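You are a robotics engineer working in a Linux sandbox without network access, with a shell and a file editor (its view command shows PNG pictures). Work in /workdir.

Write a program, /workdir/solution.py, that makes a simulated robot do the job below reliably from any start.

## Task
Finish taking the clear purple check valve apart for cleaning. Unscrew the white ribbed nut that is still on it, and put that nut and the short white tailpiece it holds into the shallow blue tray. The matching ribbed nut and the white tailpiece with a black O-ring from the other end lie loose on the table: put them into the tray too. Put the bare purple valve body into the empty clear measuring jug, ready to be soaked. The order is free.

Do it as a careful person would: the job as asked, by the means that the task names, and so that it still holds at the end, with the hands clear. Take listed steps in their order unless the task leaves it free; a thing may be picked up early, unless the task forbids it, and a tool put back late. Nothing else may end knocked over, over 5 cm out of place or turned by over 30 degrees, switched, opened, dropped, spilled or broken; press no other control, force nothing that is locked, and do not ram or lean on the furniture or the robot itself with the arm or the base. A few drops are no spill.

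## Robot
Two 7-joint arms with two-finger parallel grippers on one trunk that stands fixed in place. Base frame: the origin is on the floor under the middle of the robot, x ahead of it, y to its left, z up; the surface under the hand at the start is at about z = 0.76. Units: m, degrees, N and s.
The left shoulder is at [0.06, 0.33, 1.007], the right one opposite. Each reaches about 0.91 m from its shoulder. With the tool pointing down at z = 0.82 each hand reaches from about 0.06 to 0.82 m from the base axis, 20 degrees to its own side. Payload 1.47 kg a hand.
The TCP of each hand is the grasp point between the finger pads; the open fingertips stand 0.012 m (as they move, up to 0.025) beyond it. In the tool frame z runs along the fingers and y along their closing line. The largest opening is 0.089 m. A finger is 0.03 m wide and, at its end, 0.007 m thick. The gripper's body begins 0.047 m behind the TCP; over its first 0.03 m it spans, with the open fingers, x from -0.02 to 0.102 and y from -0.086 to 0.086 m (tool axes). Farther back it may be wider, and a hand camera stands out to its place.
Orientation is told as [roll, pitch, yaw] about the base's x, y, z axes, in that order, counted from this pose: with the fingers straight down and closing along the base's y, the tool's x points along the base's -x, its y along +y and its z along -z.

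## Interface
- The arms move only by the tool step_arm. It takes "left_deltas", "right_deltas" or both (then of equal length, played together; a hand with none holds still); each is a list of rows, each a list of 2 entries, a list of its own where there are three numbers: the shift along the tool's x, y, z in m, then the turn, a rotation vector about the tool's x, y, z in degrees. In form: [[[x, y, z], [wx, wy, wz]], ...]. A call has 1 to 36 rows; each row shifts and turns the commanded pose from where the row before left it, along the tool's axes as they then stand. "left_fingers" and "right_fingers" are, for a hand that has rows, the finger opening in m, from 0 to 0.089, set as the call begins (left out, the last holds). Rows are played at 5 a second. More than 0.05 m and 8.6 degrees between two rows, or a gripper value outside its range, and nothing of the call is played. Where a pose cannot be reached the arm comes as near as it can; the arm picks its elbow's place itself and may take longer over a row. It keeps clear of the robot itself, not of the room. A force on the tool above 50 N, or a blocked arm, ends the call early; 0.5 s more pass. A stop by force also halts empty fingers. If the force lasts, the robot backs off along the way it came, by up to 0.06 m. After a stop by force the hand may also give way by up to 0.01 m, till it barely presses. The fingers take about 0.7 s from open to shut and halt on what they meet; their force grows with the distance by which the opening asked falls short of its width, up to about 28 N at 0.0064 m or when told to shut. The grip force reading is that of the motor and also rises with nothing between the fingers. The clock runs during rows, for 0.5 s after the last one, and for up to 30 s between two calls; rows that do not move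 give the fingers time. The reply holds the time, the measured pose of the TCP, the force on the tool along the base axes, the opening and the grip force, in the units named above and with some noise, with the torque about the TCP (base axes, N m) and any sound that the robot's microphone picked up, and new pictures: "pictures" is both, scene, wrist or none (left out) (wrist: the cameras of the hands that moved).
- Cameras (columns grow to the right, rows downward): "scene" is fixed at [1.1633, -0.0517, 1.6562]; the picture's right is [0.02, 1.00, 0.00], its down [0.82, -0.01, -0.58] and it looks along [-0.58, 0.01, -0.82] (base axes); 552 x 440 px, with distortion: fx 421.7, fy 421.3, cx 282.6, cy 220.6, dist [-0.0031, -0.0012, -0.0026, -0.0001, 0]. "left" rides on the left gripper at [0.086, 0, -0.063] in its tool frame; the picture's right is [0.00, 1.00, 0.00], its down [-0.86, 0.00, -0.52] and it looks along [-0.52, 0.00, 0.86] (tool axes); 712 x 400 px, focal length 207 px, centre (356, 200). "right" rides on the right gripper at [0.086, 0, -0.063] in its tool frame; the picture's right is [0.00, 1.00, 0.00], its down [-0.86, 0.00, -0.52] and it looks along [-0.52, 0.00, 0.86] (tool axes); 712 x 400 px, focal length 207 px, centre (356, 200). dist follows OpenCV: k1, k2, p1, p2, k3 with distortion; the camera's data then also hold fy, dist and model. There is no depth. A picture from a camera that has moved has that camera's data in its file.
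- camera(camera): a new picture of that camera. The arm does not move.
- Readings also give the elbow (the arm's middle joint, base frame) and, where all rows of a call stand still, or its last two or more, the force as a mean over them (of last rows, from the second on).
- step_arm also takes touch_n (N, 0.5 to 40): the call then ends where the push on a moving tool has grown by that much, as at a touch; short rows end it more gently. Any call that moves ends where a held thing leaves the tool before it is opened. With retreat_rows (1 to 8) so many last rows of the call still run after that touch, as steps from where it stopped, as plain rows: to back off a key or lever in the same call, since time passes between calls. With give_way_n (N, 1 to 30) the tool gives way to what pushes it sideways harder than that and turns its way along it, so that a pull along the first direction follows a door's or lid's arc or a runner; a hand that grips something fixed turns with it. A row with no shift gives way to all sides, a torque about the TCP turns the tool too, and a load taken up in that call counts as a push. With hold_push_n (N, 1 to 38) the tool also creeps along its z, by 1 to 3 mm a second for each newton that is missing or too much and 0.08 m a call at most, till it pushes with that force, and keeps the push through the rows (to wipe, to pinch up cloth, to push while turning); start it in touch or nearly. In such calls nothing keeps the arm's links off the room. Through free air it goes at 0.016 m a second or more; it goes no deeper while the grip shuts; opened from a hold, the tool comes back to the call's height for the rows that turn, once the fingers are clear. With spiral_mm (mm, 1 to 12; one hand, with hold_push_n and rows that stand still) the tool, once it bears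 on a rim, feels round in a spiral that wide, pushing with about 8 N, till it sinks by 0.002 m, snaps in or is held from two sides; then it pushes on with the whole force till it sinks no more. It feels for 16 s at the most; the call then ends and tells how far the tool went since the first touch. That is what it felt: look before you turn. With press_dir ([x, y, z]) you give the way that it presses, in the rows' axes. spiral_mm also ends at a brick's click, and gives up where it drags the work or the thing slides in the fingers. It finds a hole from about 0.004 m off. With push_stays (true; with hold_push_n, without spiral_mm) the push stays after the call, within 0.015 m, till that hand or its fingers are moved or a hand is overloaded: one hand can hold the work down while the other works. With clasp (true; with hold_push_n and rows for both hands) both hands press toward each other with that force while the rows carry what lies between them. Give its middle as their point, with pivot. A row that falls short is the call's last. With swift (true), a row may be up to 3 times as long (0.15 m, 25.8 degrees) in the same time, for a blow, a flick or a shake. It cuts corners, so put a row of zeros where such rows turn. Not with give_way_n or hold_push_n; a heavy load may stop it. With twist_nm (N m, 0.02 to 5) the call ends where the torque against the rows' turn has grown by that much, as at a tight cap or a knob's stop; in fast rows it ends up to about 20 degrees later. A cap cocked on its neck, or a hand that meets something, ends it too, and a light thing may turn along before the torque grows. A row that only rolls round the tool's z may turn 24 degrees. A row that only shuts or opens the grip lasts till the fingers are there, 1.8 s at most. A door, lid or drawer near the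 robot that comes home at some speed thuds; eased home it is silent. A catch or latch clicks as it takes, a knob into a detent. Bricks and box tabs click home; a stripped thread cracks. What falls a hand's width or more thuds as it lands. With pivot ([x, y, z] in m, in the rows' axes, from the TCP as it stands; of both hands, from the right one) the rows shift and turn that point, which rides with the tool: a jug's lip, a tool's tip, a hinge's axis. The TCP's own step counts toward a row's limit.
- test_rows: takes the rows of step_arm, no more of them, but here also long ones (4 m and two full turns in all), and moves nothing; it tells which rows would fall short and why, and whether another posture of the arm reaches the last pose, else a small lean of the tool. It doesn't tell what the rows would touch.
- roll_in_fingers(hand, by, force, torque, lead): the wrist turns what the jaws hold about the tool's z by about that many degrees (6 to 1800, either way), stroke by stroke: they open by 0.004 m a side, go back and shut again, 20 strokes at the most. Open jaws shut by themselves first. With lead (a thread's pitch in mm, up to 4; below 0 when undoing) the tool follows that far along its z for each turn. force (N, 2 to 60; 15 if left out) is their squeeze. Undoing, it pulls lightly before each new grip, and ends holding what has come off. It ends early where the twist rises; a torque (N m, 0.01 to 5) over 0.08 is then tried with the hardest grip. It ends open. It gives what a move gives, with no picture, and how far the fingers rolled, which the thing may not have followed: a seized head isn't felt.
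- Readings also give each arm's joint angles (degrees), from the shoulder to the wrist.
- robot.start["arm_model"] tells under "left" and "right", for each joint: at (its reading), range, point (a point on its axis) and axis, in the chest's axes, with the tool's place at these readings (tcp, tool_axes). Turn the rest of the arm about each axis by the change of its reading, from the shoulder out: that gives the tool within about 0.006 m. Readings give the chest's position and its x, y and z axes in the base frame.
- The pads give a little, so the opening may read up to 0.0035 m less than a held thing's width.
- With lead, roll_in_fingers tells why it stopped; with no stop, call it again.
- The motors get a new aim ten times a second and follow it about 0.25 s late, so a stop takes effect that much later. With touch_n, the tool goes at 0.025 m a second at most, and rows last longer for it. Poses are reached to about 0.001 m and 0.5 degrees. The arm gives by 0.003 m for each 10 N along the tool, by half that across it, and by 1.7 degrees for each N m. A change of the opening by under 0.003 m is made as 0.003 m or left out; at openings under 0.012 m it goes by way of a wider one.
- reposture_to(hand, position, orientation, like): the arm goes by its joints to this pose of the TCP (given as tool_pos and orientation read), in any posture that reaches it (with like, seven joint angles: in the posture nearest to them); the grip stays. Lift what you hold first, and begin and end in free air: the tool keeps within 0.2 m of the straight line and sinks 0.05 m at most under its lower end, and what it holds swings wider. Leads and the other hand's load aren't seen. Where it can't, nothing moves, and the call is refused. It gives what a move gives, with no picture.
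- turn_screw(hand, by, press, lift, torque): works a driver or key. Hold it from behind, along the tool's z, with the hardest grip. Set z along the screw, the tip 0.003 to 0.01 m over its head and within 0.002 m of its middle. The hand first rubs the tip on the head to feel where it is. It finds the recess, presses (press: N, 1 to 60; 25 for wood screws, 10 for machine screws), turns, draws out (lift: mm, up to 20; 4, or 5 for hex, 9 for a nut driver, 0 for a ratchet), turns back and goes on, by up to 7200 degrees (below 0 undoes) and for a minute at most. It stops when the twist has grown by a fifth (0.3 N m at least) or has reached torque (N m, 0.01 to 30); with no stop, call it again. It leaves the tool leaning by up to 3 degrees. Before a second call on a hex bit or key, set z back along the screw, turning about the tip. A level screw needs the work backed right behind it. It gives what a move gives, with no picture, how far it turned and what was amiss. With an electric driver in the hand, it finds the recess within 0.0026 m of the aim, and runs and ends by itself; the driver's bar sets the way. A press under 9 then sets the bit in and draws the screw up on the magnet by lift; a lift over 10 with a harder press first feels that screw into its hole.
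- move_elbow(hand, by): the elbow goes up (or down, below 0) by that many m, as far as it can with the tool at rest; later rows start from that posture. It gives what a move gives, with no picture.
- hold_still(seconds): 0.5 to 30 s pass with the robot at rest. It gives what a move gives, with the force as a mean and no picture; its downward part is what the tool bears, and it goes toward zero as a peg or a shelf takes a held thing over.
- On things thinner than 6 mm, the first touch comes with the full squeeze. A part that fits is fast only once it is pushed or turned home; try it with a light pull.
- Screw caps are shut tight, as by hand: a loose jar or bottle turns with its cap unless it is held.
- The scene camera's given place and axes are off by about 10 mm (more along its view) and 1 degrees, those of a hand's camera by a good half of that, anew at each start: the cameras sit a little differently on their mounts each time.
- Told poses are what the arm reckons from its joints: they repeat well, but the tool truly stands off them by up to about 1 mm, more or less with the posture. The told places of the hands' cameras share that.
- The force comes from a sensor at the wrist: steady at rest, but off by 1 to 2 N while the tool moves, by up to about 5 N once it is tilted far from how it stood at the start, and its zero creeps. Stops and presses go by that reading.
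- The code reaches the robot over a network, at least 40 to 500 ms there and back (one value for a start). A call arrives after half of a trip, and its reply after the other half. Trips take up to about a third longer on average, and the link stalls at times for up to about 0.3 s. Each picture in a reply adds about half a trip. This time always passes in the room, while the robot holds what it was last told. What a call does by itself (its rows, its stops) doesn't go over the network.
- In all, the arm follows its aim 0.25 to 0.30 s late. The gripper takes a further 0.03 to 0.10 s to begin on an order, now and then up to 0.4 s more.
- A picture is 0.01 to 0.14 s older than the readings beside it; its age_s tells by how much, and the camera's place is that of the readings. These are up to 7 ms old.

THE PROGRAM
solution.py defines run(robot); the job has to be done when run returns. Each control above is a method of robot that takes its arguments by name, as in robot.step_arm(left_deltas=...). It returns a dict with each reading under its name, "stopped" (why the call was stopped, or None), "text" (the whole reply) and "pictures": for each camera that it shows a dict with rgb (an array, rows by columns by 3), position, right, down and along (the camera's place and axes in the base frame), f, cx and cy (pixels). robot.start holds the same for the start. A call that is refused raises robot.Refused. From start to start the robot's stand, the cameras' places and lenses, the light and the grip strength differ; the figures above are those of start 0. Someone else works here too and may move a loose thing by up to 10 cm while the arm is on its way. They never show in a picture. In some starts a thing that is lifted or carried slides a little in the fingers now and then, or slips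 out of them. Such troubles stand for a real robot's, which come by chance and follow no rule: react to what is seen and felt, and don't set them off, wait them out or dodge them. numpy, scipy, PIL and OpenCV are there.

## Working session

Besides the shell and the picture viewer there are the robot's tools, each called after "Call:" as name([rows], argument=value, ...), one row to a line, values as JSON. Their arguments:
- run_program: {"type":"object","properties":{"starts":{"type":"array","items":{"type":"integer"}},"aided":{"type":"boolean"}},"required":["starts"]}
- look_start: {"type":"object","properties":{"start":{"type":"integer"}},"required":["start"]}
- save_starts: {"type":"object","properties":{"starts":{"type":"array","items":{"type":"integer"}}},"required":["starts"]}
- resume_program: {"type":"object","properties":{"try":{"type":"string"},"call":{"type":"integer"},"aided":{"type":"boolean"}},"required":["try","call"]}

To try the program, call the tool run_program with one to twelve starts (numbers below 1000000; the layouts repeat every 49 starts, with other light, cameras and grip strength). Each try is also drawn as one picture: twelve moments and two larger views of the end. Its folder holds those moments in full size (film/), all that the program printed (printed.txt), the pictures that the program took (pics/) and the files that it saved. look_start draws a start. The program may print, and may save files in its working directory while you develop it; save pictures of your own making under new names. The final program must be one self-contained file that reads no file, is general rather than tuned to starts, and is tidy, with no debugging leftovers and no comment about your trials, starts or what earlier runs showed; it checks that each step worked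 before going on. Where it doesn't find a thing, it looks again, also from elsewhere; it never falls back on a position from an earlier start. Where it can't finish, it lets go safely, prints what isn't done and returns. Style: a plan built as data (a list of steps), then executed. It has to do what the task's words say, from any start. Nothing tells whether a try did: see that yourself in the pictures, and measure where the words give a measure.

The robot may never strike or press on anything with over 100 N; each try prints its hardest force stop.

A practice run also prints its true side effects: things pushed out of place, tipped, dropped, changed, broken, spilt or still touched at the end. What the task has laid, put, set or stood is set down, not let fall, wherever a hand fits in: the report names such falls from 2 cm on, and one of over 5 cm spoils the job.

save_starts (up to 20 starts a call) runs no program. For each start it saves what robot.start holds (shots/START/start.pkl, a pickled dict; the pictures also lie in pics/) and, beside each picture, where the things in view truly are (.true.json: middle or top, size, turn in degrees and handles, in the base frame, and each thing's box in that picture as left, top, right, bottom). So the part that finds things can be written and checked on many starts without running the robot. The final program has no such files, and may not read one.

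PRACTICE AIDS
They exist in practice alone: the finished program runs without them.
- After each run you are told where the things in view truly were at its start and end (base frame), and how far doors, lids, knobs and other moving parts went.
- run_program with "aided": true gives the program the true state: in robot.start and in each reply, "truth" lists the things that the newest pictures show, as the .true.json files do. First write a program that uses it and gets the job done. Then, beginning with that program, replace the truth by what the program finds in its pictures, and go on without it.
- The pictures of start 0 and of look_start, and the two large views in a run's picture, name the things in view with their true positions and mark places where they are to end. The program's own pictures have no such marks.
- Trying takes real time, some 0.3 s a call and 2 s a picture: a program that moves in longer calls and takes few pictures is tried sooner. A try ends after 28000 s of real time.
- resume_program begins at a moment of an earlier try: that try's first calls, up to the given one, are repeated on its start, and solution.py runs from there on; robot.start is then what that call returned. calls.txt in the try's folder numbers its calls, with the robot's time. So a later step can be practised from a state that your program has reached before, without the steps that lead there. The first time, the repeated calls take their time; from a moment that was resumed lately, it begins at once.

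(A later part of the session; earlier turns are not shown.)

```bash
cd /workdir/dev; cat p6_job.py
```

```text
# ---------------------------------------------------------------- what is on the bench

WORK_PLACE = np.array([0.5, 0.06, TABLE_Z])  # where both hands work at ease
SLOTS = {TAILPIECE: np.array([[-0.058, 0.033, 0.0], [0.053, -0.028, 0.0]]),  # in the tray's axes: a zigzag, filled from one end
         NUT: np.array([[-0.033, -0.0225, 0.0], [0.018, 0.0225, 0.0]])}


class Bench:
    """What is known of the things on the table; None stands for a thing that has to be looked for."""

    def __init__(self):
        self.tray = self.jug = self.valve = self.lost = None
        self.rings, self.signs = [], []
        self.stage, self.valve_shapes = VALVE, [VALVE]
        self.grid = level_grid(WORK_PLACE, 0.22, 0.01)
        self.bare = np.zeros(self.grid.shape[:2], np.float32)

    def obstacles(self):
        spout = self.jug and Thing.along(JUG_WITH_SPOUT, self.jug.p)
        lost = self.lost and not self.all_found() and self.lost.bottom() < TABLE_Z + 0.01 and self.lost
        return [thing for thing in (self.tray, self.jug, spout, self.valve, lost, *self.rings, *self.signs) if thing]

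    def laid(self):
        """The rings in the tray."""
        return [ring for ring in self.rings if in_tray(self.tray, ring.p) and ring.bottom() < TABLE_Z + 0.04]

    def loose(self, shape):
        return [ring for ring in self.rings if ring.shape is shape and ring not in self.laid()]

    def lacking(self, shape, rings):
        """How many rings of this shape are neither on the valve nor among these."""
        return 2 - (shape in self.stage.seats) - sum(ring.shape is shape for ring in rings)

    def rings_found(self):
        return all(self.lacking(shape, self.rings) <= 0 for shape in SLOTS)

    def all_found(self):
        return bool(self.tray and self.jug and self.valve) and self.rings_found()

    def slots(self, shape):
        return self.tray.place(SLOTS[shape])

    def untidy(self):
        """The rings in the tray that lean, or that take the room of those still to come."""
        laid = self.laid()
        return [ring for ring in laid if ring.tilt > 8
                or len(laid) < 4 and min(apart(ring.p, slot) for slot in self.slots(ring.shape)) > 0.01]

    def body_in_jug(self):
        return bool(self.jug and self.valve) and self.stage is BODY and apart(self.valve.p, self.jug.p) < 0.04

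    def forget(self, thing):
        gone = [thing] + (self.laid() if thing is self.tray else [])
        self.rings = [ring for ring in self.rings if ring not in gone]
        self.tray, self.jug, self.valve = (None if known is thing else known for known in (self.tray, self.jug, self.valve))
        self.lost = thing

    def set_tray(self, tray):
        """Take the tray's new place; what lies in it goes along."""
        if tray.R[:, 0] @ (self.tray.R[:, 0] if self.tray else level(90)) < 0:
            tray.R = tray.R @ spin(180)
        for ring in self.laid():
            ring.move_to(carried(ring, self.tray, tray))
        self.tray = tray

    def set_valve(self, valve):
        self.valve, self.stage = valve, valve.shape

    def see_valve(self, view, centre, reach):
        """The valve as the view shows it, in the jug or on the table; None if it does not."""
        if self.jug and self.stage is BODY and angle_between(view.p - self.jug.p, UP) < 25:
            inside = self.jug.p + UP * (JUG_FLOOR + BODY.half_length)
            if view.at(view.maps['purple'], level_grid(inside, 0.025, 0.003)).mean() > 0.25:
                return Thing.along(BODY, inside)
        valve = find_valve(view, self.valve_shapes, centre, reach)
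        return valve and (valve if valve.upright else with_lean(valve, view))

    def see_all(self, view, centre, reach):
        """Take in whatever an overview shows within reach of centre, except what lies in the tray."""
        tray = sure(find_tray(view), 0.7)
        if tray and (self.tray is None or apart(tray.p, self.tray.p) > 0.015):
            self.set_tray(tray)
        jug = sure(find_jug(view, centre, reach, self.tray), 0.4)
        if jug and (self.jug is None or apart(jug.p, self.jug.p) < 0.13 or jug.score > self.jug.score):
            self.jug = jug
        valve = self.see_valve(view, centre, reach)
        if valve:
            self.set_valve(valve)
        signs = find_signs(view, centre, reach + 0.1)
        self.signs = signs + [old for old in self.signs if all(apart(old.p, sign.p) > 0.12 for sign in signs)]
        for ring in find_rings(view, centre, reach, self.tray, [thing for thing in (self.valve, *self.laid()) if thing]):
            if not in_tray(self.tray, ring.p):
                self.rings = [old for old in self.rings if apart(old.p, ring.p) > 0.035] + [ring]
        self.drop_mistaken()

    def see_rings(self, view, centre, reach, held=None):
        """Check the known rings within reach of centre against a close view; take in the new ones and return them."""
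        shown = [ring for ring in self.rings
                 if ring is not held and apart(ring.p, centre) < reach and view.at(view.open, ring.points()).mean() > 0.6]
        kept = list(filter(None, (sure(refit(ring, view), 0.75) for ring in shown)))
        self.rings = [ring for ring in self.rings if ring not in shown] + kept
        known = [thing for thing in (self.valve, *self.rings) if thing]
        new = [with_lean(ring, view) for ring in find_rings(view, centre, reach, self.tray, known)]
        self.rings += new
        self.drop_mistaken()
        return [ring for ring in new if ring in self.rings]

    def drop_mistaken(self):
        """Whatever looked like a loose ring is none, if it lies in the jug or if none of its kind is lacking."""
        laid = self.laid()
        self.rings = [ring for ring in self.rings if ring in laid
                      or self.lacking(ring.shape, laid) > 0 and not (self.jug and apart(ring.p, self.jug.p) < 0.07)]

    def stations(self, thing):
        """Places on the table for the thing, with their costs: bare, roomy and near the work place."""
        points = self.grid[::2, ::2].reshape(-1, 3)
        gaps = np.min([other.distance(points + UP * 0.015) for other in self.obstacles() if other is not thing]
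                      + [np.ones(len(points))], axis=0)
        costs = (np.linalg.norm(points - WORK_PLACE, axis=1) / 0.05 + np.maximum(0.11 - gaps, 0) / 0.02
                 + 20 * (1 - cv2.blur(self.bare, (9, 9))[::2, ::2].ravel()))
        return [(points[i], costs[i]) for i in np.argsort(costs)[:12]]

    def places_in_tray(self, ring):
        """Places on the tray's floor for the ring, with their costs: clear of the walls and the others, near a slot."""
        laid = [other for other in self.laid() if other is not ring]
        local = level_grid(UP * TRAY_FLOOR, 0.06, 0.001).reshape(-1, 3)
        points = self.tray.place(local)
        foot = PIPE_RADIUS if ring.shape is TAILPIECE and ring.axis[2] < 0 else ring.shape.radius
        gaps = np.min([(TRAY_INSIDE - np.abs(local[:, :2])).min(1) - foot + 0.002]
                      + [other.distance(points + UP * z) - ring.shape.radius for other in laid for z in (0.003, 0.015, 0.028)], 0)
        for rank, slot in enumerate(self.slots(ring.shape)):
            costs = 100 * np.linalg.norm((points - slot) * FLAT, axis=1) - 300 * np.minimum(gaps, 0.005) + 100 * (gaps < 0.002)
            yield points[costs.argmin()], costs.min() + 2 * rank


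# ---------------------------------------------------------------- ways to grip and to set down

GRIP_HEIGHT = {NUT: 0.002, TAILPIECE: 0.0125}  # over the middle; a tailpiece is held above the tray's rim
REST_GAP = 0.005  # set-down ways end so far above the resting place
RELEASE = 0.006  # the fingers open by so much where there is little room


def grip_width(shape):
    return 0.0455 if shape is TAILPIECE else 2 * shape.radius


def grasp(point, R, width, depth):
    """The pose in which the point lies between the pads, so deep behind the fingertips."""
    return Pose(point - R[:, 2] * (fingertip(width) - depth), R)


def grips_from_above(arm, ring):
    for off, tilt in product(range(-180, 180, 15), (0, 15, 30)):
        R = turn(swing(UP, ring.top_end)) @ tool_axes(arm.azimuth(ring.p) + off, tilt)
        grip = grasp(ring.p + ring.top_end * (GRIP_HEIGHT[ring.shape] + tilt / 4000), R, grip_width(ring.shape), 0.01)
        for spare, cost in ((0.026, 0.0), (0.012, 0.8)):
            yield Way(cost + abs(off) / 200 + tilt / 8, [moved(grip, ring.top_end * 0.06), grip], 2 * ring.shape.radius + spare)


def grips_across(arm, thing):
    """Grips on a lying thing; with the camera toward the end that is to be uppermost, the hand can stand it up."""
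    along, depth, tilts = (0.01, 0.01, (-25, -15)) if thing.shape in SLOTS else (0.0, 0.016, (0, -15, 15, -30, 30))
    for end, (rank, tilt), lean in product((thing.axis, -thing.axis), enumerate(tilts), (0, 10, -10, 20, -20)):
        top = thing.axis if thing.shape.seats else end
        R = turn(end * np.radians(lean)) @ turn(swing(unit(end * FLAT), end)) @ tool_axes(heading_of(end), tilt)
        grip = grasp(thing.p + top * along, R, grip_width(thing.shape), depth)
        awkward = abs(wrapped(heading_of(end) - arm.azimuth(thing.p))) / 180
        cost = rank + abs(lean) / 15 + awkward + 5 * (top @ end < 0 or tilt > 0)
        for spare, more in ((0.028, 0.0), (0.014, 0.8)):
            yield Way(cost + more, [moved(grip, UP * 0.065), grip], 2 * thing.shape.radius + spare)


def level_heading(arm, p):
    """The heading for level fingers at p: across the line from the shoulder, which keeps the wrist off the table."""
    return arm.azimuth(p) - 58 * arm.side


def grips_from_the_side(arm, valve):
    for off in (0, -12, 12, -25, 25, -40, 116 * arm.side):
        R = tool_axes(level_heading(arm, valve.p) + off, 90)
        grip = grasp(valve.p, R, grip_width(BODY), 0.016)
        yield Way(abs(off) / 30, [moved(grip, UP * 0.01 - R[:, 2] * 0.055), grip], FULL_OPENING)


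def grips_on_the_thread(arm, body, tilt):
    for off in (0, -30, 30, -60, 60):
        R = tool_axes(arm.azimuth(body.p) - 30 * arm.side + off, tilt)
        grip = grasp(body.p + UP * (BODY.half_length + 0.002), R, THREAD_WIDTH, 0.017)
        yield Way(abs(off) / 60, [moved(grip, -R[:, 2] * 0.07), grip], 0.08)


def setting(arm, place, heading, upright=True):
    """The pose, with this heading, in which the load rests on the place: upright, or as it hangs now."""
    load, R = arm.held, arm.pose.R
    if upright:
        top = load.top_end if load.upright or load.shape.seats else load.axis * np.sign(load.axis @ R[:, 0])
        R = turn(swing(top, UP)) @ R
    R = spin(heading - tool_heading(R)) @ R
    load = carried(load, arm.pose, Pose(np.zeros(3), R))
    return Pose(place - at_height(load.p, load.bottom()), R)


def way_down(cost, rest, height, opening):
    return Way(cost, [moved(rest, UP * height), moved(rest, UP * REST_GAP)], opening)


def ways_onto_table(arm):
    """The load stands up at a station; if it cannot, it lies there so that the next grip can stand it up."""
    reversed_grip = not arm.held.upright and bool(arm.held.shape.seats) and arm.held.axis @ arm.pose.R[:, 0] < 0
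    for (place, cost), off in product(arm.bench.stations(arm.held), (0, -15, 15, -30, 30, 58 * arm.side)):
        heading, cost = level_heading(arm, place) + off, cost + abs(off) / 30
        yield way_down(cost, setting(arm, place, heading), 0.04, arm.width + 0.02)
        if not arm.held.upright:
            yield way_down(cost + 30, setting(arm, place, heading + 180 * reversed_grip, False), 0.04, arm.width + 0.02)


def ways_into_tray(arm):
    for (place, cost), off in product(arm.bench.places_in_tray(arm.held), range(-180, 180, 5)):
        heading = arm.azimuth(place) + off
        turning = abs(wrapped(heading - tool_heading(arm.pose.R))) / 300
        yield way_down(cost + turning, setting(arm, place, heading), 0.047, arm.width + RELEASE)


def ways_before_jug(arm):
    """From here the camera sees the jug past the load; the hand is turned so that the wrist is not stretched."""
    jug = arm.bench.jug
    heading = arm.azimuth(jug.p)
    for back, height, off in product((0.14, 0.18, 0.22), (0.05, 0.08, 0.12), (25, 0)):
        place = jug.p - level(heading) * back + UP * height
        yield Way(back + 2 * height - off / 100, [setting(arm, place, heading - off * arm.side)], arm.width)


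def ways_into_jug(arm):
    """The body may go in off-centre, for reach, and end a little above the floor, where the rim bars the fingers."""
    jug = arm.bench.jug
    heading = arm.azimuth(jug.p)
    for nearer, short, off in product(np.arange(0, 0.017, 0.002), np.arange(-REST_GAP, 0.025, 0.003), (0, 12)):
        rest = setting(arm, jug.p + UP * (JUG_FLOOR + short) - level(heading) * nearer, heading - off * arm.side)
        yield way_down(300 * short + 100 * nearer - off / 100, rest, JUG_RIM + 0.013 - short, arm.width + RELEASE)


def tilt_for_jug(arm):
    """The steepest slant of the fingers with which the arm reaches over the jug."""
    jug = arm.bench.jug
    heading = arm.azimuth(jug.p)
    for nearer, tilt in product((0.007, 0.016), range(35, 66, 5)):
        top = jug.p + UP * (JUG_RIM + 2 * BODY.half_length + 0.02) - level(heading) * nearer
        if arm.reaches(grasp(top, tool_axes(heading, tilt), THREAD_WIDTH, 0.017)):
            return tilt
    raise Trouble('the jug is out of reach')


# ---------------------------------------------------------------- the job

OVERVIEW, CLOSE = 0.36, 0.2
SEARCH_PLACES = [np.array([x, y, TABLE_Z]) for x, y in
                 ((0.62, 0.0), (0.85, 0.0), (0.45, 0.12), (0.45, -0.2), (0.72, 0.2), (0.72, -0.22), (1.0, 0.15), (1.0, -0.15))]
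STROKE, NUT_GRIP = 300, 0.008


class Job:
    def __init__(self, robot):
        self.robot, self.bench = robot, Bench()
        self.left, self.right = Arm(robot, 'left', self.bench), Arm(robot, 'right', self.bench)
        self.left.other, self.right.other = self.right, self.left
        self.unscrewed, self.confirmed = 0, False

    # looking

    def arm_for(self, p, liked):
        """The liked arm if p is well within its reach, else the nearer one."""
        return liked if apart(liked.shoulder, p) < 0.78 else min(liked, liked.other, key=lambda arm: apart(arm.shoulder, p))

    def look(self, arm, target, distance, offs=(35, 0, -35, 70, -70), tilt=31):
        """A view from above; where the arm cannot get over the target, from nearer its shoulder or from higher."""
        arm.other.park()
        azimuth, ways = arm.azimuth(target), []
        for off, nearer, higher in product(offs, (0, 0.04, 0.08, 0.14, 0.2), (0, 0.05, 0.12)):
            R = tool_axes(azimuth - off * arm.side, tilt)
            p = target - level(azimuth) * nearer - R @ (CAMERA_AXIS * (distance + higher) + CAMERA_PLACE)
            ways.append(Way(abs(off - offs[0]) / 100 + 15 * nearer + 20 * higher, [Pose(p, R)], FULL_OPENING))
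        arm.take([way._replace(opening=arm.width) for way in ways] if arm.held else ways, 'a viewpoint')
< truncated lines 285-318 >
...      self.bench.set_tray(seen)

    def inspect_tray(self, arm):
        bench = self.bench
        for _ in range(2):
            expected = bench.tray
            view = self.look(arm, expected.p + UP * 0.02, CLOSE)
            tray = sure(best_of((find_tray(view), refit(expected, view))), 0.55)
            if tray is None:
                bench.forget(expected)
                raise Trouble('the tray is no longer where it was')
            bench.set_tray(tray)
            if apart(tray.p, expected.p) < 0.03:
                break
        bench.see_rings(view, bench.tray.p, 0.11, arm.held)

    def look_for_ring(self, arm, expected):
        view = self.look(arm, expected.p, CLOSE)
        self.bench.forget(expected)
        found = self.bench.see_rings(view, expected.p, 0.13)
        if not found:
            raise Trouble(f'the {expected.shape.name} is no longer where it was')
        return min(found, key=lambda ring: apart(ring.p, expected.p))

    def look_for_valve(self, arm):
        expected = self.bench.valve
        view = self.look(arm, expected.p, 0.27)
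        self.bench.forget(expected)
        self.bench.see_all(view, expected.p, 0.25)
        if self.bench.valve is None:
            raise Trouble('the valve is no longer where it was')
        return self.bench.valve

    def see_jug(self, view):
        expected = self.bench.jug
        jug = sure(best_of((refit(expected, view), find_jug(view, expected.p, 0.14, self.bench.tray))), 0.3)
        if jug is None:
            self.bench.forget(expected)
            raise Trouble('the jug is no longer where it was')
        self.bench.jug = jug

    @staticmethod
    def see_load(arm, view):
        """Correct the load's place, where the view shows that it slid or swung in the fingers."""
        load, (x, y, z), none = arm.held, arm.pose.R.T, np.zeros(3)
        slide, pivot = np.r_[z, none], np.r_[np.cross(y, load.p - arm.pose.p), y]
        guesses = [load.shifted(slide * far + pivot * angle) for far in (0, 0.004, 0.008, -0.005) for angle in (0, -0.12, 0.12)]
        freedoms = np.array([np.r_[x, none] * 0.002, np.r_[y, none] * 0.0005, slide * 0.003, pivot * 0.04])
        seen = sure(best_fit(guesses, view, freedoms, (6, 4, 3, 2)), 0.55)
        if seen and seen.score > support(load, view) + 0.1:
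            load.move_to(seen)

    # handling

    def approach(self, arm, thing, ways):
        """Bring the open fingers round the thing, after a last look that it is still there."""
        name = thing.shape.name
        grip = arm.take(ways, f'the {name}', [thing]).stops[-1]
        seen = sure(refit(thing, arm.view()), 0.4)
        if seen is None or apart(seen.p, thing.p) > 0.012:
            raise Trouble(f'the {name} is not where it was seen')
        aim = carried(Thing(thing.shape, *grip), thing, seen)
        thing.move_to(seen)
        if apart(aim.p, grip.p) > 0.003:
            arm.move(Pose(arm.pose.p + aim.p - grip.p, aim.R))
        if arm.move(Pose(aim.p, aim.R), step=0.005, touch=TOUCH):
            raise Trouble(f'the fingers met something on the way to the {name}')

    def pick_up(self, arm, thing, ways, width):
        self.approach(arm, thing, [way for way in ways if arm.room(Posture(way.stops[-1], None), width, [thing]) > 0])
        arm.close_on(width)
        arm.hold(thing)
        arm.move(moved(arm.pose, UP * 0.05), step=0.0125)

    @staticmethod
    def lower(arm, way, beyond=0.008):
        """Lower the load by touch; tell whether it came to rest at the height that it should."""
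        rest = moved(way.stops[-1], -UP * REST_GAP)
        if not arm.move(moved(rest, UP * 0.02), step=0.005, touch=TOUCH):
            arm.move(moved(rest, -UP * beyond), step=0.0025, touch=3.0)
        return arm.pose.p[2] < rest.p[2] + 0.011

    def put_on_table(self, arm):
        arm.take(ways_onto_table(arm), 'a free place')
        self.see_load(arm, arm.view())
        if not self.lower(arm, arm.take(ways_onto_table(arm), 'a free place'), 0.015):
            raise Trouble(f'the {arm.held.shape.name} met something above the table')
        arm.held.come_to_rest(TABLE_Z)
        arm.let_go(0.03)

    def lay_in_tray(self, arm):
        bench = self.bench
        for _ in range(3):
            arm.take(ways_into_tray(arm), 'a place in the tray')
            view = arm.view()
            self.see_load(arm, view)
            view.open = view.beside([arm.held])
            tray = sure(refit(bench.tray, view), 0.6)
            if tray:
                bench.set_tray(tray)
                way = arm.take(ways_into_tray(arm), 'a place in the tray')
                if self.lower(arm, way):
                    arm.held.come_to_rest(TABLE_Z + TRAY_FLOOR)
                    arm.let_go(RELEASE)
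                    return self.inspect_tray(arm)
                arm.move(way.stops[0])
            self.inspect_tray(arm)
        raise Trouble(f'the {arm.held.shape.name} does not come to rest in the tray')

    def stow(self, ring):
        """Lay the ring in the tray; one that lies on its side is only stood up."""
        arm = self.arm_for(ring.p, self.right)
        ring = self.look_for_ring(arm, ring)
        upright = ring.upright
        self.pick_up(arm, ring, (grips_from_above if upright else grips_across)(arm, ring), grip_width(ring.shape))
        if upright:
            self.lay_in_tray(arm)
        else:
            self.put_on_table(arm)

    def carry_off(self, arm, ring, barer):
        """Lift the gripped ring off the valve, which then has the barer shape, and lay it in the tray."""
        bench = self.bench
        bench.valve.shape = bench.stage = barer
        bench.valve_shapes = [VALVE, LOOSENED_VALVE, CAPPED_BODY, BODY]
        bench.rings.append(ring)
        arm.hold(ring)
        arm.move(moved(arm.pose, UP * (bench.valve.points()[:, 2].max() + 0.018 - ring.bottom())), step=0.01)
        self.lay_in_tray(arm)

    def free_hands(self):
        """Set down whatever the hands hold, and back them away from things."""
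        for arm in (self.right, self.left):
            if arm.held and arm.held.bottom() > TABLE_Z + 0.008:
                with suppress(Trouble, self.robot.Refused):
                    arm.move(moved(arm.pose, UP * 0.02))
                    self.put_on_table(arm)
            with suppress(Trouble, self.robot.Refused):
                if arm.held:
                    arm.move(moved(arm.pose, UP * (TABLE_Z - 0.01 - arm.held.bottom())), step=0.004, touch=TOUCH)
            with suppress(Trouble, self.robot.Refused):
                if arm.held or arm.room(Posture(arm.pose, arm.joints), arm.width) < 0.02 or arm.pose.p[2] < TABLE_Z + 0.06:
                    arm.let_go(0.014)

    # the steps

    def stow_loose(self, shape):
        self.stow(best_of(self.bench.loose(shape)))

    def tidy_tray(self):
        self.stow(max(self.bench.untidy(), key=lambda ring: ring.p[2]))

    def stand_valve(self):
        arm = self.arm_for(self.bench.valve.p, self.left)
        valve = self.look_for_valve(arm)
        if not valve.upright:
            self.pick_up(arm, valve, grips_across(arm, valve), grip_width(BODY))
            self.put_on_table(arm)

    def hold_valve(self, arm, valve):
        arm.other.park()
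        self.approach(arm, valve, grips_from_the_side(arm, valve))
        arm.close_on(grip_width(BODY))
        arm.hold(valve)

    def reach_for_nut(self, arm, valve):
        """Look down on the nut from two sides and bring the fingers round it, the wrist wound back for a stroke."""
        above, views = valve.seated(NUT).p + UP * 0.1, []
        for off in (30, -STROKE / 2):
            arm.take([Way(abs(more), [Pose(above, tool_axes(arm.azimuth(above) + off + more))], 0.08) for more in (0, 15, 30)],
                     'the nut on the valve')
            views.append(arm.view())
        seen = sure(fit(valve, views, ANY_WAY[:5] * np.array([[1], [1], [0.05], [0.1], [0.1]])), 0.4)
        if seen is None:
            raise Trouble('the nut is not where it should be')
        valve.move_to(seen)
        grip = Pose(valve.seated(NUT).p + UP * NUT_GRIP, tool_axes(tool_heading(arm.pose.R)))
        if arm.move(moved(grip, UP * 0.045)) or arm.move(grip, step=0.005, touch=TOUCH):
            raise Trouble('the fingers met something on the way to the nut')

    def turn_till_free(self, arm):
        """Undo the nut stroke by stroke, rising with its thread, till a light pull lifts it."""
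        height, lead = arm.pose.p[2], UP * THREAD_PITCH / 360
        for _ in range(8):
            arm.close_on(grip_width(NUT))
            arm.roll(-30, lead * 30, per_row=5)
            arm.roll(30 - STROKE, lead * (STROKE - 30), per_row=20)
            height, self.unscrewed = height + lead[2] * STROKE, self.unscrewed + STROKE
            if self.unscrewed >= 360 * THREAD_TURNS and not arm.move(moved(arm.pose, UP * 0.01), step=0.001, touch=TOUCH):
                return arm.close_on(grip_width(NUT))
            arm.set_fingers(0.075)
            arm.roll(STROKE, UP * (height - arm.pose.p[2]), per_row=23)
        raise Trouble('the nut does not come off')

    def unscrew_nut(self):
        """The left hand holds the body only while the nut turns, and lets go while the nut still encloses the tailpiece."""
        arm, valve = self.right, self.bench.valve
        with self.forgetting(valve):
            self.hold_valve(self.left, valve)
            self.reach_for_nut(arm, valve)
            self.turn_till_free(arm)
            self.left.let_go(FULL_OPENING)
        valve.move_to(Thing.along(valve.shape, at_height(arm.pose.p, TABLE_Z + BODY.half_length)))
        self.carry_off(arm, Thing.along(NUT, arm.pose.p - UP * NUT_GRIP), CAPPED_BODY)

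    def lift_off_tailpiece(self):
        arm, valve = self.right, self.bench.valve
        arm.other.park()
        with self.forgetting(valve):
            self.approach(arm, valve, grips_from_above(arm, valve.seated(TAILPIECE)))
            arm.close_on(grip_width(TAILPIECE))
        self.carry_off(arm, valve.seated(TAILPIECE), BODY)

    def soak_body(self):
        bench = self.bench
        arm = min(self.left, self.right, key=lambda arm: apart(arm.shoulder, bench.jug.p) - 0.003 * arm.side)
        self.see_jug(self.look(arm, bench.jug.p + UP * 0.05, 0.3))
        body, tilt = bench.valve, tilt_for_jug(arm)
        with self.forgetting(body):
            self.pick_up(arm, body, grips_on_the_thread(arm, body, tilt), THREAD_WIDTH)
        arm.take(ways_before_jug(arm), 'the jug')
        view = arm.view()
        view.open = view.beside([body])
        self.see_jug(view)
        way = arm.take(ways_into_jug(arm), 'the inside of the jug', [JUG_WITH_SPOUT])
        if not self.lower(arm, way, 0.003):
            arm.move(way.stops[0])
            raise Trouble('the valve body does not go into the jug')
        arm.let_go(RELEASE)
        view = self.look(arm, bench.jug.p + UP * 0.05, 0.3)
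        bench.forget(body)
        self.see_jug(view)
        bench.see_all(view, bench.jug.p, 0.15)

    def confirm(self):
        self.inspect_tray(self.right)
        self.confirmed = True

    @contextmanager
    def forgetting(self, thing):
        """After trouble in here the thing is looked for anew."""
        try:
            yield
        except Trouble:
            self.bench.forget(thing)
            raise

    def finish(self):
        self.free_hands()
        for arm in (self.left, self.right):
            with suppress(Trouble, self.robot.Refused):
                arm.park()


# ---------------------------------------------------------------- the plan

Step = namedtuple('Step', 'goal act tries ready done')


def valve_stands(bench):
    return bool(bench.valve) and bench.valve.upright


def may_handle(job, *needs):
    return job.left.calibrated and job.right.calibrated and all(needs)


PLAN = [
    Step('the tray, the jug, the valve and its loose parts are found', Job.survey, tries=12,
         ready=lambda job, bench: True,
         done=lambda job, bench: bench.all_found()),
    Step('the left camera is calibrated', partial(Job.calibrate, hand='left'), tries=5,
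         ready=lambda job, bench: bench.tray,
         done=lambda job, bench: job.left.calibrated),
    Step('the right camera is calibrated', partial(Job.calibrate, hand='right'), tries=5,
         ready=lambda job, bench: bench.tray,
         done=lambda job, bench: job.right.calibrated),
    Step('what is in the tray lies flat and leaves room for the rest', Job.tidy_tray, tries=5,
         ready=lambda job, bench: may_handle(job),
         done=lambda job, bench: not bench.untidy()),
    Step('every tailpiece that is off the valve lies in the tray', partial(Job.stow_loose, shape=TAILPIECE), tries=10,
         ready=lambda job, bench: may_handle(job, bench.tray, bench.loose(TAILPIECE)),
         done=lambda job, bench: bench.lacking(TAILPIECE, bench.laid()) <= 0),
    Step('every nut that is off the valve lies in the tray', partial(Job.stow_loose, shape=NUT), tries=10,
         ready=lambda job, bench: may_handle(job, bench.tray, bench.loose(NUT)),
         done=lambda job, bench: bench.lacking(NUT, bench.laid()) <= 0),
    Step('the valve stands on its bare end', Job.stand_valve, tries=8,
         ready=lambda job, bench: may_handle(job, bench.valve),
         done=lambda job, bench: valve_stands(bench)),
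    Step('the nut is unscrewed and laid in the tray', Job.unscrew_nut, tries=8,
         ready=lambda job, bench: may_handle(job, bench.tray, valve_stands(bench)),
         done=lambda job, bench: NUT not in bench.stage.seats),
    Step('the tailpiece is lifted off and laid in the tray', Job.lift_off_tailpiece, tries=5,
         ready=lambda job, bench: may_handle(job, bench.tray, valve_stands(bench), bench.stage is CAPPED_BODY),
         done=lambda job, bench: bench.stage is BODY),
    Step('the bare body is in the jug', Job.soak_body, tries=6,
         ready=lambda job, bench: may_handle(job, bench.jug, valve_stands(bench), bench.stage is BODY),
         done=lambda job, bench: bench.body_in_jug()),
    Step('a last look at the tray is taken', Job.confirm, tries=2,
         ready=lambda job, bench: may_handle(job, bench.tray),
         done=lambda job, bench: job.confirmed),
]


def run(robot):
    job, tries, failures = Job(robot), Counter(), Counter()

    def undone():
        return [step for step in PLAN if not step.done(job, job.bench)]

    while ready := [step for step in undone() if step.ready(job, job.bench) and tries[step] < step.tries]:
        step = min(ready, key=lambda step: failures[step] // 3)  # a step that keeps failing waits for the others
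        tries[step] += 1
        try:
            step.act(job)
        except (Trouble, robot.Refused) as trouble:
            failures[step] += 1
            print(f'Trouble on the way to "{step.goal}": {trouble}')
            job.free_hands()
    job.finish()
    print('\n'.join(f'Not done: {step.goal}' for step in undone()) or 'Done.')
```

```bash
cd /workdir/dev; sed -n 200,260p p6_job.py; cat p5_arms.py
```

```text
    R = spin(heading - tool_heading(R)) @ R
    load = carried(load, arm.pose, Pose(np.zeros(3), R))
    return Pose(place - at_height(load.p, load.bottom()), R)


def way_down(cost, rest, height, opening):
    return Way(cost, [moved(rest, UP * height), moved(rest, UP * REST_GAP)], opening)


def ways_onto_table(arm):
    """The load stands up at a station; if it cannot, it lies there so that the next grip can stand it up."""
    reversed_grip = not arm.held.upright and bool(arm.held.shape.seats) and arm.held.axis @ arm.pose.R[:, 0] < 0
    for (place, cost), off in product(arm.bench.stations(arm.held), (0, -15, 15, -30, 30, 58 * arm.side)):
        heading, cost = level_heading(arm, place) + off, cost + abs(off) / 30
        yield way_down(cost, setting(arm, place, heading), 0.04, arm.width + 0.02)
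        if not arm.held.upright:
            yield way_down(cost + 30, setting(arm, place, heading + 180 * reversed_grip, False), 0.04, arm.width + 0.02)


def ways_into_tray(arm):
    for (place, cost), off in product(arm.bench.places_in_tray(arm.held), range(-180, 180, 5)):
        heading = arm.azimuth(place) + off
        turning = abs(wrapped(heading - tool_heading(arm.pose.R))) / 300
        yield way_down(cost + turning, setting(arm, place, heading), 0.047, arm.width + RELEASE)


def ways_before_jug(arm):
    """From here the camera sees the jug past the load; the hand is turned so that the wrist is not stretched."""
    jug = arm.bench.jug
    heading = arm.azimuth(jug.p)
    for back, height, off in product((0.14, 0.18, 0.22), (0.05, 0.08, 0.12), (25, 0)):
        place = jug.p - level(heading) * back + UP * height
        yield Way(back + 2 * height - off / 100, [setting(arm, place, heading - off * arm.side)], arm.width)


def ways_into_jug(arm):
    """The body may go in off-centre, for reach, and end a little above the floor, where the rim bars the fingers."""
    jug = arm.bench.jug
    heading = arm.azimuth(jug.p)
    for nearer, short, off in product(np.arange(0, 0.017, 0.002), np.arange(-REST_GAP, 0.025, 0.003), (0, 12)):
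        rest = setting(arm, jug.p + UP * (JUG_FLOOR + short) - level(heading) * nearer, heading - off * arm.side)
        yield way_down(300 * short + 100 * nearer - off / 100, rest, JUG_RIM + 0.013 - short, arm.width + RELEASE)


def tilt_for_jug(arm):
    """The steepest slant of the fingers with which the arm reaches over the jug."""
    jug = arm.bench.jug
    heading = arm.azimuth(jug.p)
    for nearer, tilt in product((0.007, 0.016), range(35, 66, 5)):
        top = jug.p + UP * (JUG_RIM + 2 * BODY.half_length + 0.02) - level(heading) * nearer
        if arm.reaches(grasp(top, tool_axes(heading, tilt), THREAD_WIDTH, 0.017)):
            return tilt
    raise Trouble('the jug is out of reach')


# ---------------------------------------------------------------- the job

OVERVIEW, CLOSE = 0.36, 0.2
SEARCH_PLACES = [np.array([x, y, TABLE_Z]) for x, y in
                 ((0.62, 0.0), (0.85, 0.0), (0.45, 0.12), (0.45, -0.2), (0.72, 0.2), (0.72, -0.22), (1.0, 0.15), (1.0, -0.15))]
STROKE, NUT_GRIP = 300, 0.008


# ---------------------------------------------------------------- arms

FULL_OPENING = 0.089
STRAIGHT_DOWN = np.diag([-1.0, 1.0, -1.0])  # the tool's axes where roll, pitch and yaw read zero
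CAMERA_PLACE, CAMERA_AXIS = np.array([0.086, 0.0, -0.063]), unit([-0.52, 0.0, 0.86])
PASSING_GAP, WORKING_GAP, TOUCH = 0.012, 0.0005, 5.0

Way = namedtuple('Way', 'cost stops opening')  # the hand travels to the first stop; the others follow in straight lines
Posture = namedtuple('Posture', 'pose joints')


class Kinematics:
    """Forward and inverse kinematics of one arm, from the model that the robot tells; angles in radians."""

    def __init__(self, start, hand):
        model, axes, origin = start['arm_model'][hand], np.array(start['chest axes']).T, start['chest position']
        self.at = np.radians(model['at'])
        self.low, self.high = (np.radians(model['range']) + np.radians([3, -3])).T
        self.points = np.array(model['point']) @ axes.T + origin
        self.axes = np.array([unit(axes @ axis) for axis in model['axis']])
        self.tool = Pose(axes @ model['tcp'] + origin, Rot.from_matrix(axes @ np.array(model['tool_axes']).T).as_matrix())
        self.low[3] = np.radians(3) + max(np.radians(range(60)), key=self.span)  # the elbow stays bent one way

    def span(self, bend):
        """The distance from the shoulder to the wrist with this angle of the elbow."""
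        return np.linalg.norm(self.chain(np.r_[self.at[:3], bend, self.at[4:]])[1][5] - self.points[0])

    def chain(self, joints):
        """The tool's pose, and a point on each joint's axis with that axis."""
        turns = Rot.from_rotvec(self.axes * (joints - self.at)[:, None]).as_matrix()
        R, shift = np.eye(3), np.zeros(3)
        points, axes = np.zeros((7, 3)), np.zeros((7, 3))
        for i in range(7):
            points[i], axes[i] = R @ self.points[i] + shift, R @ self.axes[i]
            R = R @ turns[i]
            shift = points[i] - R @ self.points[i]
        return Pose(R @ self.tool.p + shift, R @ self.tool.R), points, axes

    def solve(self, pose, joints):
        """Joint angles near the given ones that reach the pose, or None."""
        for _ in range(25):
            joints = np.clip(joints, self.low, self.high)
            tool, points, axes = self.chain(joints)
            error = np.r_[pose.p - tool.p, 0.2 * rotvec_of(pose.R @ tool.R.T)]
            if np.linalg.norm(error) < 0.0005:
                return joints
            J = np.vstack([np.cross(axes, tool.p - points).T, 0.2 * axes.T])
            for _ in range(2):
                step = J.T @ np.linalg.solve(J @ J.T + 1e-4 * np.eye(6), error)
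                J[:, ((joints <= self.low) & (step < 0)) | ((joints >= self.high) & (step > 0))] = 0
            joints = joints + step * min(1, 0.4 / max(np.abs(step).max(), 1e-9))
        return None

    def roll_of(self, joints):
        """How many degrees the last joint stands rolled about the tool's z."""
        return np.degrees(joints[6]) * np.sign(self.axes[6] @ self.tool.R[:, 2])

    def balls(self, joints):
        """Balls (x, y, z, radius) that fill the forearm and the wrist."""
        _, points, axes = self.chain(joints)
        to_elbow = axes[4] * np.sign(axes[4] @ (points[3] - points[4]))
        centres = [points[4] + to_elbow * back for back in (0.07, 0.14, 0.21, 0.28)]
        centres += [points[5] + axes[5] * aside for aside in (-0.03, 0.03)]
        return np.column_stack([centres, np.full(6, 0.048)])


def fingertip(opening):
    """How far the fingers reach beyond the TCP."""
    return float(np.interp(opening, [0, 0.04, 0.061, 0.075, 0.089], [0.025, 0.0235, 0.020, 0.0168, 0.012]))


def hand_balls(pose, opening):
    """Balls (x, y, z, radius) that fill the fingers, the gripper's body and the camera."""
    finger = ((0.0035, 0.0035, 0.0035), (0.011, 0.0035, 0.0035), (0.019, 0.0035, 0.0035), (0.028, 0.005, 0.005),
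              (0.038, 0.008, 0.008), (0.05, 0.013, 0.012), (0.064, 0.019, 0.015))  # behind the tip, outside the pad, radius
    balls = [(across * (0.015 - radius), side * (opening / 2 + outside), fingertip(opening) - behind, radius)
             for behind, outside, radius in finger for side in (1, -1) for across in (1, 0, -1)]
    balls += [(0, 0, z, 0.04) for z in (-0.087, -0.125, -0.165, -0.205, -0.25)]
    balls += [(x, side * y, z, 0.025) for x, y, z in ((0.08, 0.02, -0.072), (0, 0.05, -0.08), (-0.03, 0.015, -0.095)) for side in (1, -1)]
    balls = np.array(balls)
    return np.column_stack([balls[:, :3] @ pose.R.T + pose.p, balls[:, 3]])


def twist_between(start, goal):
    """The roll about the tool's z, in degrees, that is left once that axis has swung to the goal's."""
    rest = (turn(swing(start.R[:, 2], goal.R[:, 2])) @ start.R).T @ goal.R
    return heading_of(rest[:, 0])


def poses_between(start, goal, twist, step=0.04):
    swung = swing(start.R[:, 2], goal.R[:, 2])
    count = int(max(np.linalg.norm(goal.p - start.p) / step, np.hypot(np.degrees(np.linalg.norm(swung)), twist) / 8)) + 1
    return [Pose(start.p + (goal.p - start.p) * share, turn(swung * share) @ start.R @ spin(twist * share))
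            for share in np.arange(1, count + 1) / count]


def same_pose(a, b, shift, degrees):
    return np.linalg.norm(a.p - b.p) < shift and np.linalg.norm(rotvec_of(a.R.T @ b.R)) < np.radians(degrees)


class Arm:
    """One arm: its readings, its camera, what it holds, and moves that keep clear of what is on the bench."""

    def __init__(self, robot, hand, bench):
        self.robot, self.hand, self.bench = robot, hand, bench
        self.side = 1 if hand == 'left' else -1
        self.kinematics = Kinematics(robot.start, hand)
        self.shoulder = self.kinematics.points[0]
        self.parking = Pose(np.array([0.3, 0.4 * self.side, 1.1]), tool_axes(-60 * self.side))
        self.tint, self.mount = table_tint(robot.start['pictures'][hand]['rgb']), np.zeros(6)
        self.calibrated, self.other, self.held, self.held_width = False, None, None, 0.0
        self.read(robot.start)

    def read(self, reply):
        R = Rot.from_euler('xyz', reply[f'{self.hand}_orientation'], degrees=True).as_matrix() @ STRAIGHT_DOWN
        pose = Pose(np.array(reply[f'{self.hand}_tool_pos']), R)
        if self.held:
            self.held.move_to(carried(self.held, self.pose, pose))
        self.pose, self.width = pose, reply[f'{self.hand}_gripper_width']
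        self.joints = np.radians(reply[f'{self.hand}_joint angles'])

    def view(self):
        return View(self.robot.camera(camera=self.hand)['pictures'][self.hand], self.tint, self.mount)

    def azimuth(self, p):
        return heading_of(p - self.shoulder)

    # plain moves

    def play(self, rows, opening=None, touch=None):
        """Play the rows and tell whether a touch ended them; any other stop, and a lost load, is trouble."""
        opening = opening and min(opening, FULL_OPENING)
        options = {name: value for name, value in ((f'{self.hand}_fingers', opening), ('touch_n', touch)) if value is not None}
        for first in range(0, len(rows), 36):
            reply = self.robot.step_arm(**{f'{self.hand}_deltas': rows[first:first + 36]}, **options)
            stopped = reply['stopped'] or ''
            self.read(reply)
            self.other.read(reply)
            for arm in (self, self.other):
                if arm.held and (abs(arm.width - arm.held_width) > 0.009 or arm is self and 'left the tool' in stopped):
                    lost, arm.held = arm.held, None
                    self.bench.forget(lost)
                    raise Trouble(f'the {lost.shape.name} slipped out of the fingers')
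            if touch and 'was asked' in stopped:
                return True
            if stopped:
                raise Trouble(f'the {self.hand} arm was stopped: {stopped}')
        return False

    def follow(self, poses, opening=None, touch=None):
        rows = [[(a.R.T @ (b.p - a.p)).tolist(), np.degrees(rotvec_of(a.R.T @ b.R)).tolist()]
                for a, b in zip([self.pose] + poses, poses)]
        touched = self.play(rows, opening, touch)
        if not touched and not same_pose(self.pose, poses[-1], 0.008, 5):
            raise Trouble(f'the {self.hand} arm fell short of its aim')
        return touched

    def move(self, goal, step=0.02, touch=None):
        """Go straight to the goal; tell whether a touch ended the move."""
        return self.follow(poses_between(self.pose, goal, twist_between(self.pose, goal), step), touch=touch)

    def roll(self, degrees, shift, per_row):
        """Roll about the tool's z while shifting by so much in the base frame."""
        count = int(np.ceil(abs(degrees) / per_row))
        self.follow([Pose(self.pose.p + shift * share, self.pose.R @ spin(degrees * share))
                     for share in np.arange(1, count + 1) / count])

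    def set_fingers(self, opening):
        self.play([[[0, 0, 0], [0, 0, 0]]], opening)

    def close_on(self, width):
        self.set_fingers(0.0)
        if abs(self.width - width) > 0.008:
            raise Trouble(f'the {self.hand} fingers closed to {self.width:.3f} m instead of {width:.3f} m')

    def hold(self, thing):
        """Take the thing as the load; closing has drawn it to the middle between the pads."""
        closing = self.pose.R[:, 1]
        thing.p = thing.p - closing * (closing @ (thing.p - self.pose.p))
        self.held, self.held_width = thing, self.width

    def let_go(self, wider):
        """Open the fingers by so much and back away: up, or the way they came if they point level."""
        self.held = None
        if self.width > 0.01:
            self.set_fingers(self.width + wider)
        fingers = self.pose.R[:, 2]
        self.move(moved(self.pose, (UP if fingers[2] < -0.25 else -fingers) * 0.055))

    # planned moves

    def balls(self):
        return np.vstack([hand_balls(self.pose, self.width), self.kinematics.balls(self.joints)])

    def room(self, posture, opening, ignoring=()):
        """The least distance of the arm and its load from the table, the other arm and the things not ignored."""
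        balls = [hand_balls(posture.pose, opening)]
        if posture.joints is not None:
            balls.append(self.kinematics.balls(posture.joints))
        if self.held:
            points = carried(self.held, self.pose, posture.pose).points()[::2]
            balls.append(np.column_stack([points, np.zeros(len(points))]))
        centres, radii = np.vstack(balls)[:, :3], np.vstack(balls)[:, 3]
        others = self.other.balls()
        gaps = [centres[:, 2] - TABLE_Z, (cdist(centres, others[:, :3]) - others[:, 3]).min(1)]
        gaps += [thing.distance(centres) for thing in self.bench.obstacles()
                 if thing is not self.held and thing not in ignoring and thing.shape not in ignoring]
        return float((np.min(gaps, axis=0) - radii).min())

    def trace(self, start, goal):
        """The postures along a straight move, rolling the way round that suits the wrist; None if out of reach."""
        twist = twist_between(start.pose, goal)
        wrist = self.kinematics.roll_of(start.joints) + wrapped(self.azimuth(goal.p) - self.azimuth(start.pose.p))
        for twist in sorted((twist, twist - 360, twist + 360), key=lambda degrees: abs(wrist + degrees)):
            postures = [start]
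            if abs(wrist + twist) < 240:
                for pose in poses_between(start.pose, goal, twist):
                    postures.append(Posture(pose, self.kinematics.solve(pose, postures[-1].joints)))
                    if postures[-1].joints is None:
                        break
                else:
                    return postures[1:]
        return None

    def reaches(self, goal):
        return self.trace(Posture(self.pose, self.joints), goal) is not None

    def clear_legs(self, start, goals, opening, gap, ignoring=()):
        """Straight moves through the goals, if all are within reach and keep the gap; else None."""
        legs = []
        for goal in goals:
            if goal is goals[-1] or not same_pose(start.pose, goal, 0.003, 2):
                leg = self.trace(start, goal)
                if leg is None or any(self.room(posture, opening, ignoring) < gap for posture in leg):
                    return None
                legs.append(leg)
                start = leg[-1]
        return legs

    def routes(self, goal):
        """Lists of waypoints that end at the goal, the lower routes first."""
        start = self.pose
        yield [goal]
        yield [moved(start, (goal.p - start.p) * FLAT * 0.45), goal]
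        for rise in (0.0, 0.03, 0.07, 0.13, 0.2):
            z = max(start.p[2], goal.p[2]) + rise
            yield [Pose(at_height(start.p, z), start.R), Pose(at_height(goal.p, z), goal.R), goal]

    def take(self, ways, what, ignoring=()):
        """Travel to the first stop of the best way that is clear and within reach, and return that way."""
        start = Posture(self.pose, self.joints)
        gap = min(PASSING_GAP, self.room(start, self.width) - 0.003)
        rated = [(way, self.room(Posture(way.stops[-1], None), way.opening, ignoring)) for way in ways]
        rated = [(way.cost + 200 * max(0.0, 0.006 - room), way) for way, room in rated if room > WORKING_GAP]
        for _, way in sorted(rated, key=lambda pair: pair[0])[:150]:
            first = way.stops[0]
            if self.room(Posture(first, None), way.opening) < PASSING_GAP or not self.reaches(first):
                continue
            legs = next(filter(None, (self.clear_legs(start, route, way.opening, gap) for route in self.routes(first))), None)
            if legs and self.clear_legs(legs[-1][-1], way.stops[1:], way.opening, WORKING_GAP, ignoring) is not None:
                for leg in legs:
                    self.follow([posture.pose for posture in leg], None if self.held else way.opening)
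                return way
        raise Trouble(f'the {self.hand} arm has no clear way to {what}')

    def park(self):
        """Go out of the way, and unwind a shoulder that has come far round."""
        if not same_pose(self.pose, self.parking, 0.02, 10):
            self.take([Way(0, [self.parking], FULL_OPENING)], 'its parking place')
        if np.abs(self.joints - self.kinematics.at)[:3].max() > np.radians(100):
            angles = Rot.from_matrix(self.parking.R @ STRAIGHT_DOWN).as_euler('xyz', degrees=True)
            self.read(self.robot.reposture_to(hand=self.hand, position=self.parking.p.tolist(), orientation=angles.tolist(),
                                              like=np.degrees(self.kinematics.at).tolist()))
```

```bash
cd /workdir/dev; cat faults.py cfg.py footer.py; python3 -m pyflakes final.py; awk '{ if (length($0)>130) print FILENAME": "FNR": "length($0) }' final.py
```

```text
# ================= DEV FAULTS
_rng=np.random.default_rng()
_F=dict(lift=-1,want=None,stale=None)
_F.update(FAULT_CONFIG)
_hold=Arm.hold
def _h(arm,thing):
    _hold(arm,thing); _F['lift']+=1; _F['rows']=0
Arm.hold=_h
_ROWS={0:(1,16),1:(1,16),2:(1,20),4:(1,19),5:(1,14),6:(1,24)}   # lift 3 is the hold on the table
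_play=Arm.play
def _pl(arm,rows,opening=None,touch=None):
    if arm.held and _F['lift']==_F['want'] and touch is None and opening is None:
        if 'at' not in _F: _F['at']=int(_rng.integers(*_ROWS[_F['want']]))
        left=_F['at']-_F['rows']; _F['rows']+=len(rows)
        if left<=len(rows):
            _F['want']=None
            _play(arm,rows[:max(left,1)])
            _p('FAULT drop',_d(arm.held)); print('FAULT drop',arm.held.shape.name,np.round(arm.held.p,2))
            Z=[[[0,0,0],[0,0,0]]]; h=arm.hand
            arm.robot.step_arm(**{h+'_deltas':Z,h+'_fingers':min(arm.width+0.012,0.089)})
            arm.robot.step_arm(**{h+'_deltas':Z,h+'_fingers':0.0})
            return _play(arm,Z)
    return _play(arm,rows,opening,touch)
Arm.play=_pl
_take=Arm.take
def _tk(arm,ways,what,*a):
    return _take(arm,ways,what,*a)
if _F.get('choices'): _F['want']=int(_rng.choice(_F['choices']))


# stale beliefs: as if the thing had been moved
def _shift(t):
    d=level(_rng.uniform(0,360))*_rng.uniform(0.03,0.1)
    _p('FAULT stale',t.shape.name,_f(d)); print('FAULT stale',_F['stale'],t.shape.name,np.round(d,2)); t.p=t.p+d; return d
_N=Counter()
def _due(name):
    _N[name]+=1; return _F['stale']==(name,_N[name])
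def _pre(cls,name,fn):
    f=getattr(cls,name)
    def g(*a,**k):
        if _due(name): a=fn(*a) or a
        return f(*a,**k)
    setattr(cls,name,g)
def _sh_tray(job,*a):
    laid=[r for r in job.bench.laid() if r is not job.right.held]; d=_shift(job.bench.tray)
    for r in laid: r.p=r.p+d
def _sh_appr(job,arm,thing,ways):
    ways=list(ways); d=_shift(thing); return job,arm,thing,[w._replace(stops=[moved(s,d) for s in w.stops]) for w in ways]
_pre(Job,'look_for_ring',lambda job,arm,r:_shift(r) is None and None)
_pre(Job,'look_for_valve',lambda job,arm:_shift(job.bench.valve) is None and None)
_pre(Job,'approach',_sh_appr)
_pre(Job,'lay_in_tray',_sh_tray)
def ways_before_jug(arm,_w=ways_before_jug):
    if _due('before_jug'): _shift(arm.bench.jug)
    return _w(arm)
if _F.get('stales'): _F['stale']=tuple(_F['stales'][int(_rng.integers(len(_F['stales'])))])

GAIN_RANGE=(235,275)


# ================= DEV LOGGING
import pickle as _pk, time as _time, traceback as _tb
_log=open('log.txt','w'); _S=dict(n=0,T={},t=0,cpu=_time.process_time())
def _p(*a): print(*a,file=_log,flush=True)
def _f(v,k=3): return '['+' '.join(f'{x:.{k}f}' for x in v)+']'
_NAMES={'valve':['clear check valve'],'nut':['inlet union nut','outlet union nut'],'tailpiece':['inlet tailpiece','outlet tailpiece'],'tray':['blue parts tray'],'jug':['measuring jug']}
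def _d(t):
    if t is None: return 'None'
    s=f'{t.shape.name} {_f(t.p)} tilt {t.tilt:.0f} s={t.score:.2f}'
    c=[]
    for n in _NAMES.get(t.shape.name.split()[0],[]):
        if n in _S['T']:
            T=_S['T'][n]; p=np.array(T['centre'],float)
            if n=='measuring jug': p=at_height(p-0.015*level(T['yaw']),TABLE_Z)
            if n=='blue parts tray': p[2]=TABLE_Z
            c.append((t.p-p,T.get('tilt')))
    if c:
        e,tl=min(c,key=lambda x:np.linalg.norm(x[0])); s+=f' ERR {_f(e*1000,1)} ({tl})'
    return s
class _Rob:
    def __init__(s,r): s.r=r; s.start=r.start; s.Refused=r.Refused; s.take(r.start); s.calls=0
    def take(s,r):
        for t in r.get('truth') or []:
            if 'centre' not in t: continue
            o=_S['T'].get(t['name'])
            if o is not None and np.linalg.norm(np.array(o['centre'])-t['centre'])>0.004 and 'ring' not in t['name'] and 'flap' not in t['name']: _p('      moved',t['name'],o['centre'],'->',t['centre'],t.get('tilt'))
            _S['T'][t['name']]=t
    def camera(s,camera):
        r=s.r.camera(camera=camera); _S['n']+=1; s.take(r); s.calls+=1
        _S['last']=r; _p(f'   #{s.calls} pic',_S['n'],camera); return r
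    def step_arm(s,**k):
        r=s.r.step_arm(**k); s.calls+=1; h='left' if 'left_deltas' in k else 'right'; _S['t']=r['t']
        R=Rot.from_euler('xyz',r[h+'_orientation'],degrees=True).as_matrix()@np.diag([-1.,1,-1])
        extra=[l for l in r['text'].split('\n') if not l.startswith(('t:','left_','right_','chest')) and 'joints allow' not in l and 'was asked' not in l]
        _p(f"   #{s.calls} t{r['t']} {h[0]} n{len(k[h+'_deltas'])}",_f(r[h+'_tool_pos'],4),f"h{tool_heading(R):.0f} t{angle_between(R[:,2],-UP):.0f} F",_f(r[h+'_ft_force'],1),'T',_f(r[h+'_ft_torque'],2),'w',r[h+'_gripper_width'],_f(r[h+'_joint angles'],0),'STOP' if r['stopped'] else '',extra or '')
        return r
    def reposture_to(s,**k):
        r=s.r.reposture_to(**k); s.calls+=1; _p(f"   #{s.calls} reposture",k['hand'],_f(r[k['hand']+'_joint angles'],0),r['stopped']); return r
    def __getattr__(s,n): return getattr(s.r,n)
def _wrap(cls,name,show):
    f=cls.__dict__[name]; static=isinstance(f,staticmethod); f=f.__func__ if static else f
    def g(*a,**k):
        r=f(*a,**k); s=show(r,*a,**k)
        if s: _p('  ',name,s)
        return r
    setattr(cls,name,staticmethod(g) if static else g)
def _all(b): return ''.join('\n        '+_d(t) for t in (b.tray,b.jug,b.valve,*b.rings))+f'\n        signs {[_f(s.p[:2],2) for s in b.signs]}'
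_wrap(Bench,'see_all',lambda r,b,*a:_all(b))
_wrap(Bench,'see_rings',lambda r,b,*a:''.join('\n        '+_d(t) for t in (b.tray,*b.rings)))
_wrap(Job,'look_for_ring',lambda r,*a:_d(r))
_wrap(Job,'see_jug',lambda r,j,*a:_d(j.bench.jug))
_wrap(Job,'see_load',lambda r,arm,view:_d(arm.held)+f' sup {support(arm.held,view):.2f}')
_wrap(Job,'reach_for_nut',lambda r,j,arm,v:_d(v)+' | '+_d(v.seated(NUT)))
_wrap(Arm,'take',lambda r,arm,ways,what,*a:f'{what} cost {r.cost:.2f} room {arm.room(Posture(r.stops[-1],None),r.opening,*a)*1000:.1f}')
def _view(arm,_v=Arm.view):
    v=_v(arm); _pk.dump(dict(_S['last'],tint=arm.tint,mount=arm.mount,pose=tuple(arm.pose),width=arm.width),open(f"shot{_S['n']:02d}_{arm.hand}.pkl",'wb')); return v
Arm.view=_view
def refit(t,v,_r=refit):
    r=_r(t,v); _p('      refit',_d(r),'by',_f((r.p-t.p)*1000,1)); return r
def calibrate(v,t,_c=calibrate):
    m,r=_c(v,t); _p('      calibrate',_f(m*1000,1),_d(r)); return m,r
def _act(step):
    def act(job):
        _p('STEP',step.goal,f"t={_S['t']} cpu={_time.process_time()-_S['cpu']:.0f}")
        try: step.act(job)
        except Exception as e:
            _p('TROUBLE',repr(e) if isinstance(e,Trouble) else _tb.format_exc()); raise
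    return step._replace(act=act)
PLAN=[_act(s) for s in PLAN]
def run(robot,_run=run):
    _run(_Rob(robot)); _p('END',_S['t'],f"cpu={_time.process_time()-_S['cpu']:.0f}")
final.py: 705: 138
python3.13: No module named pyflakes
```

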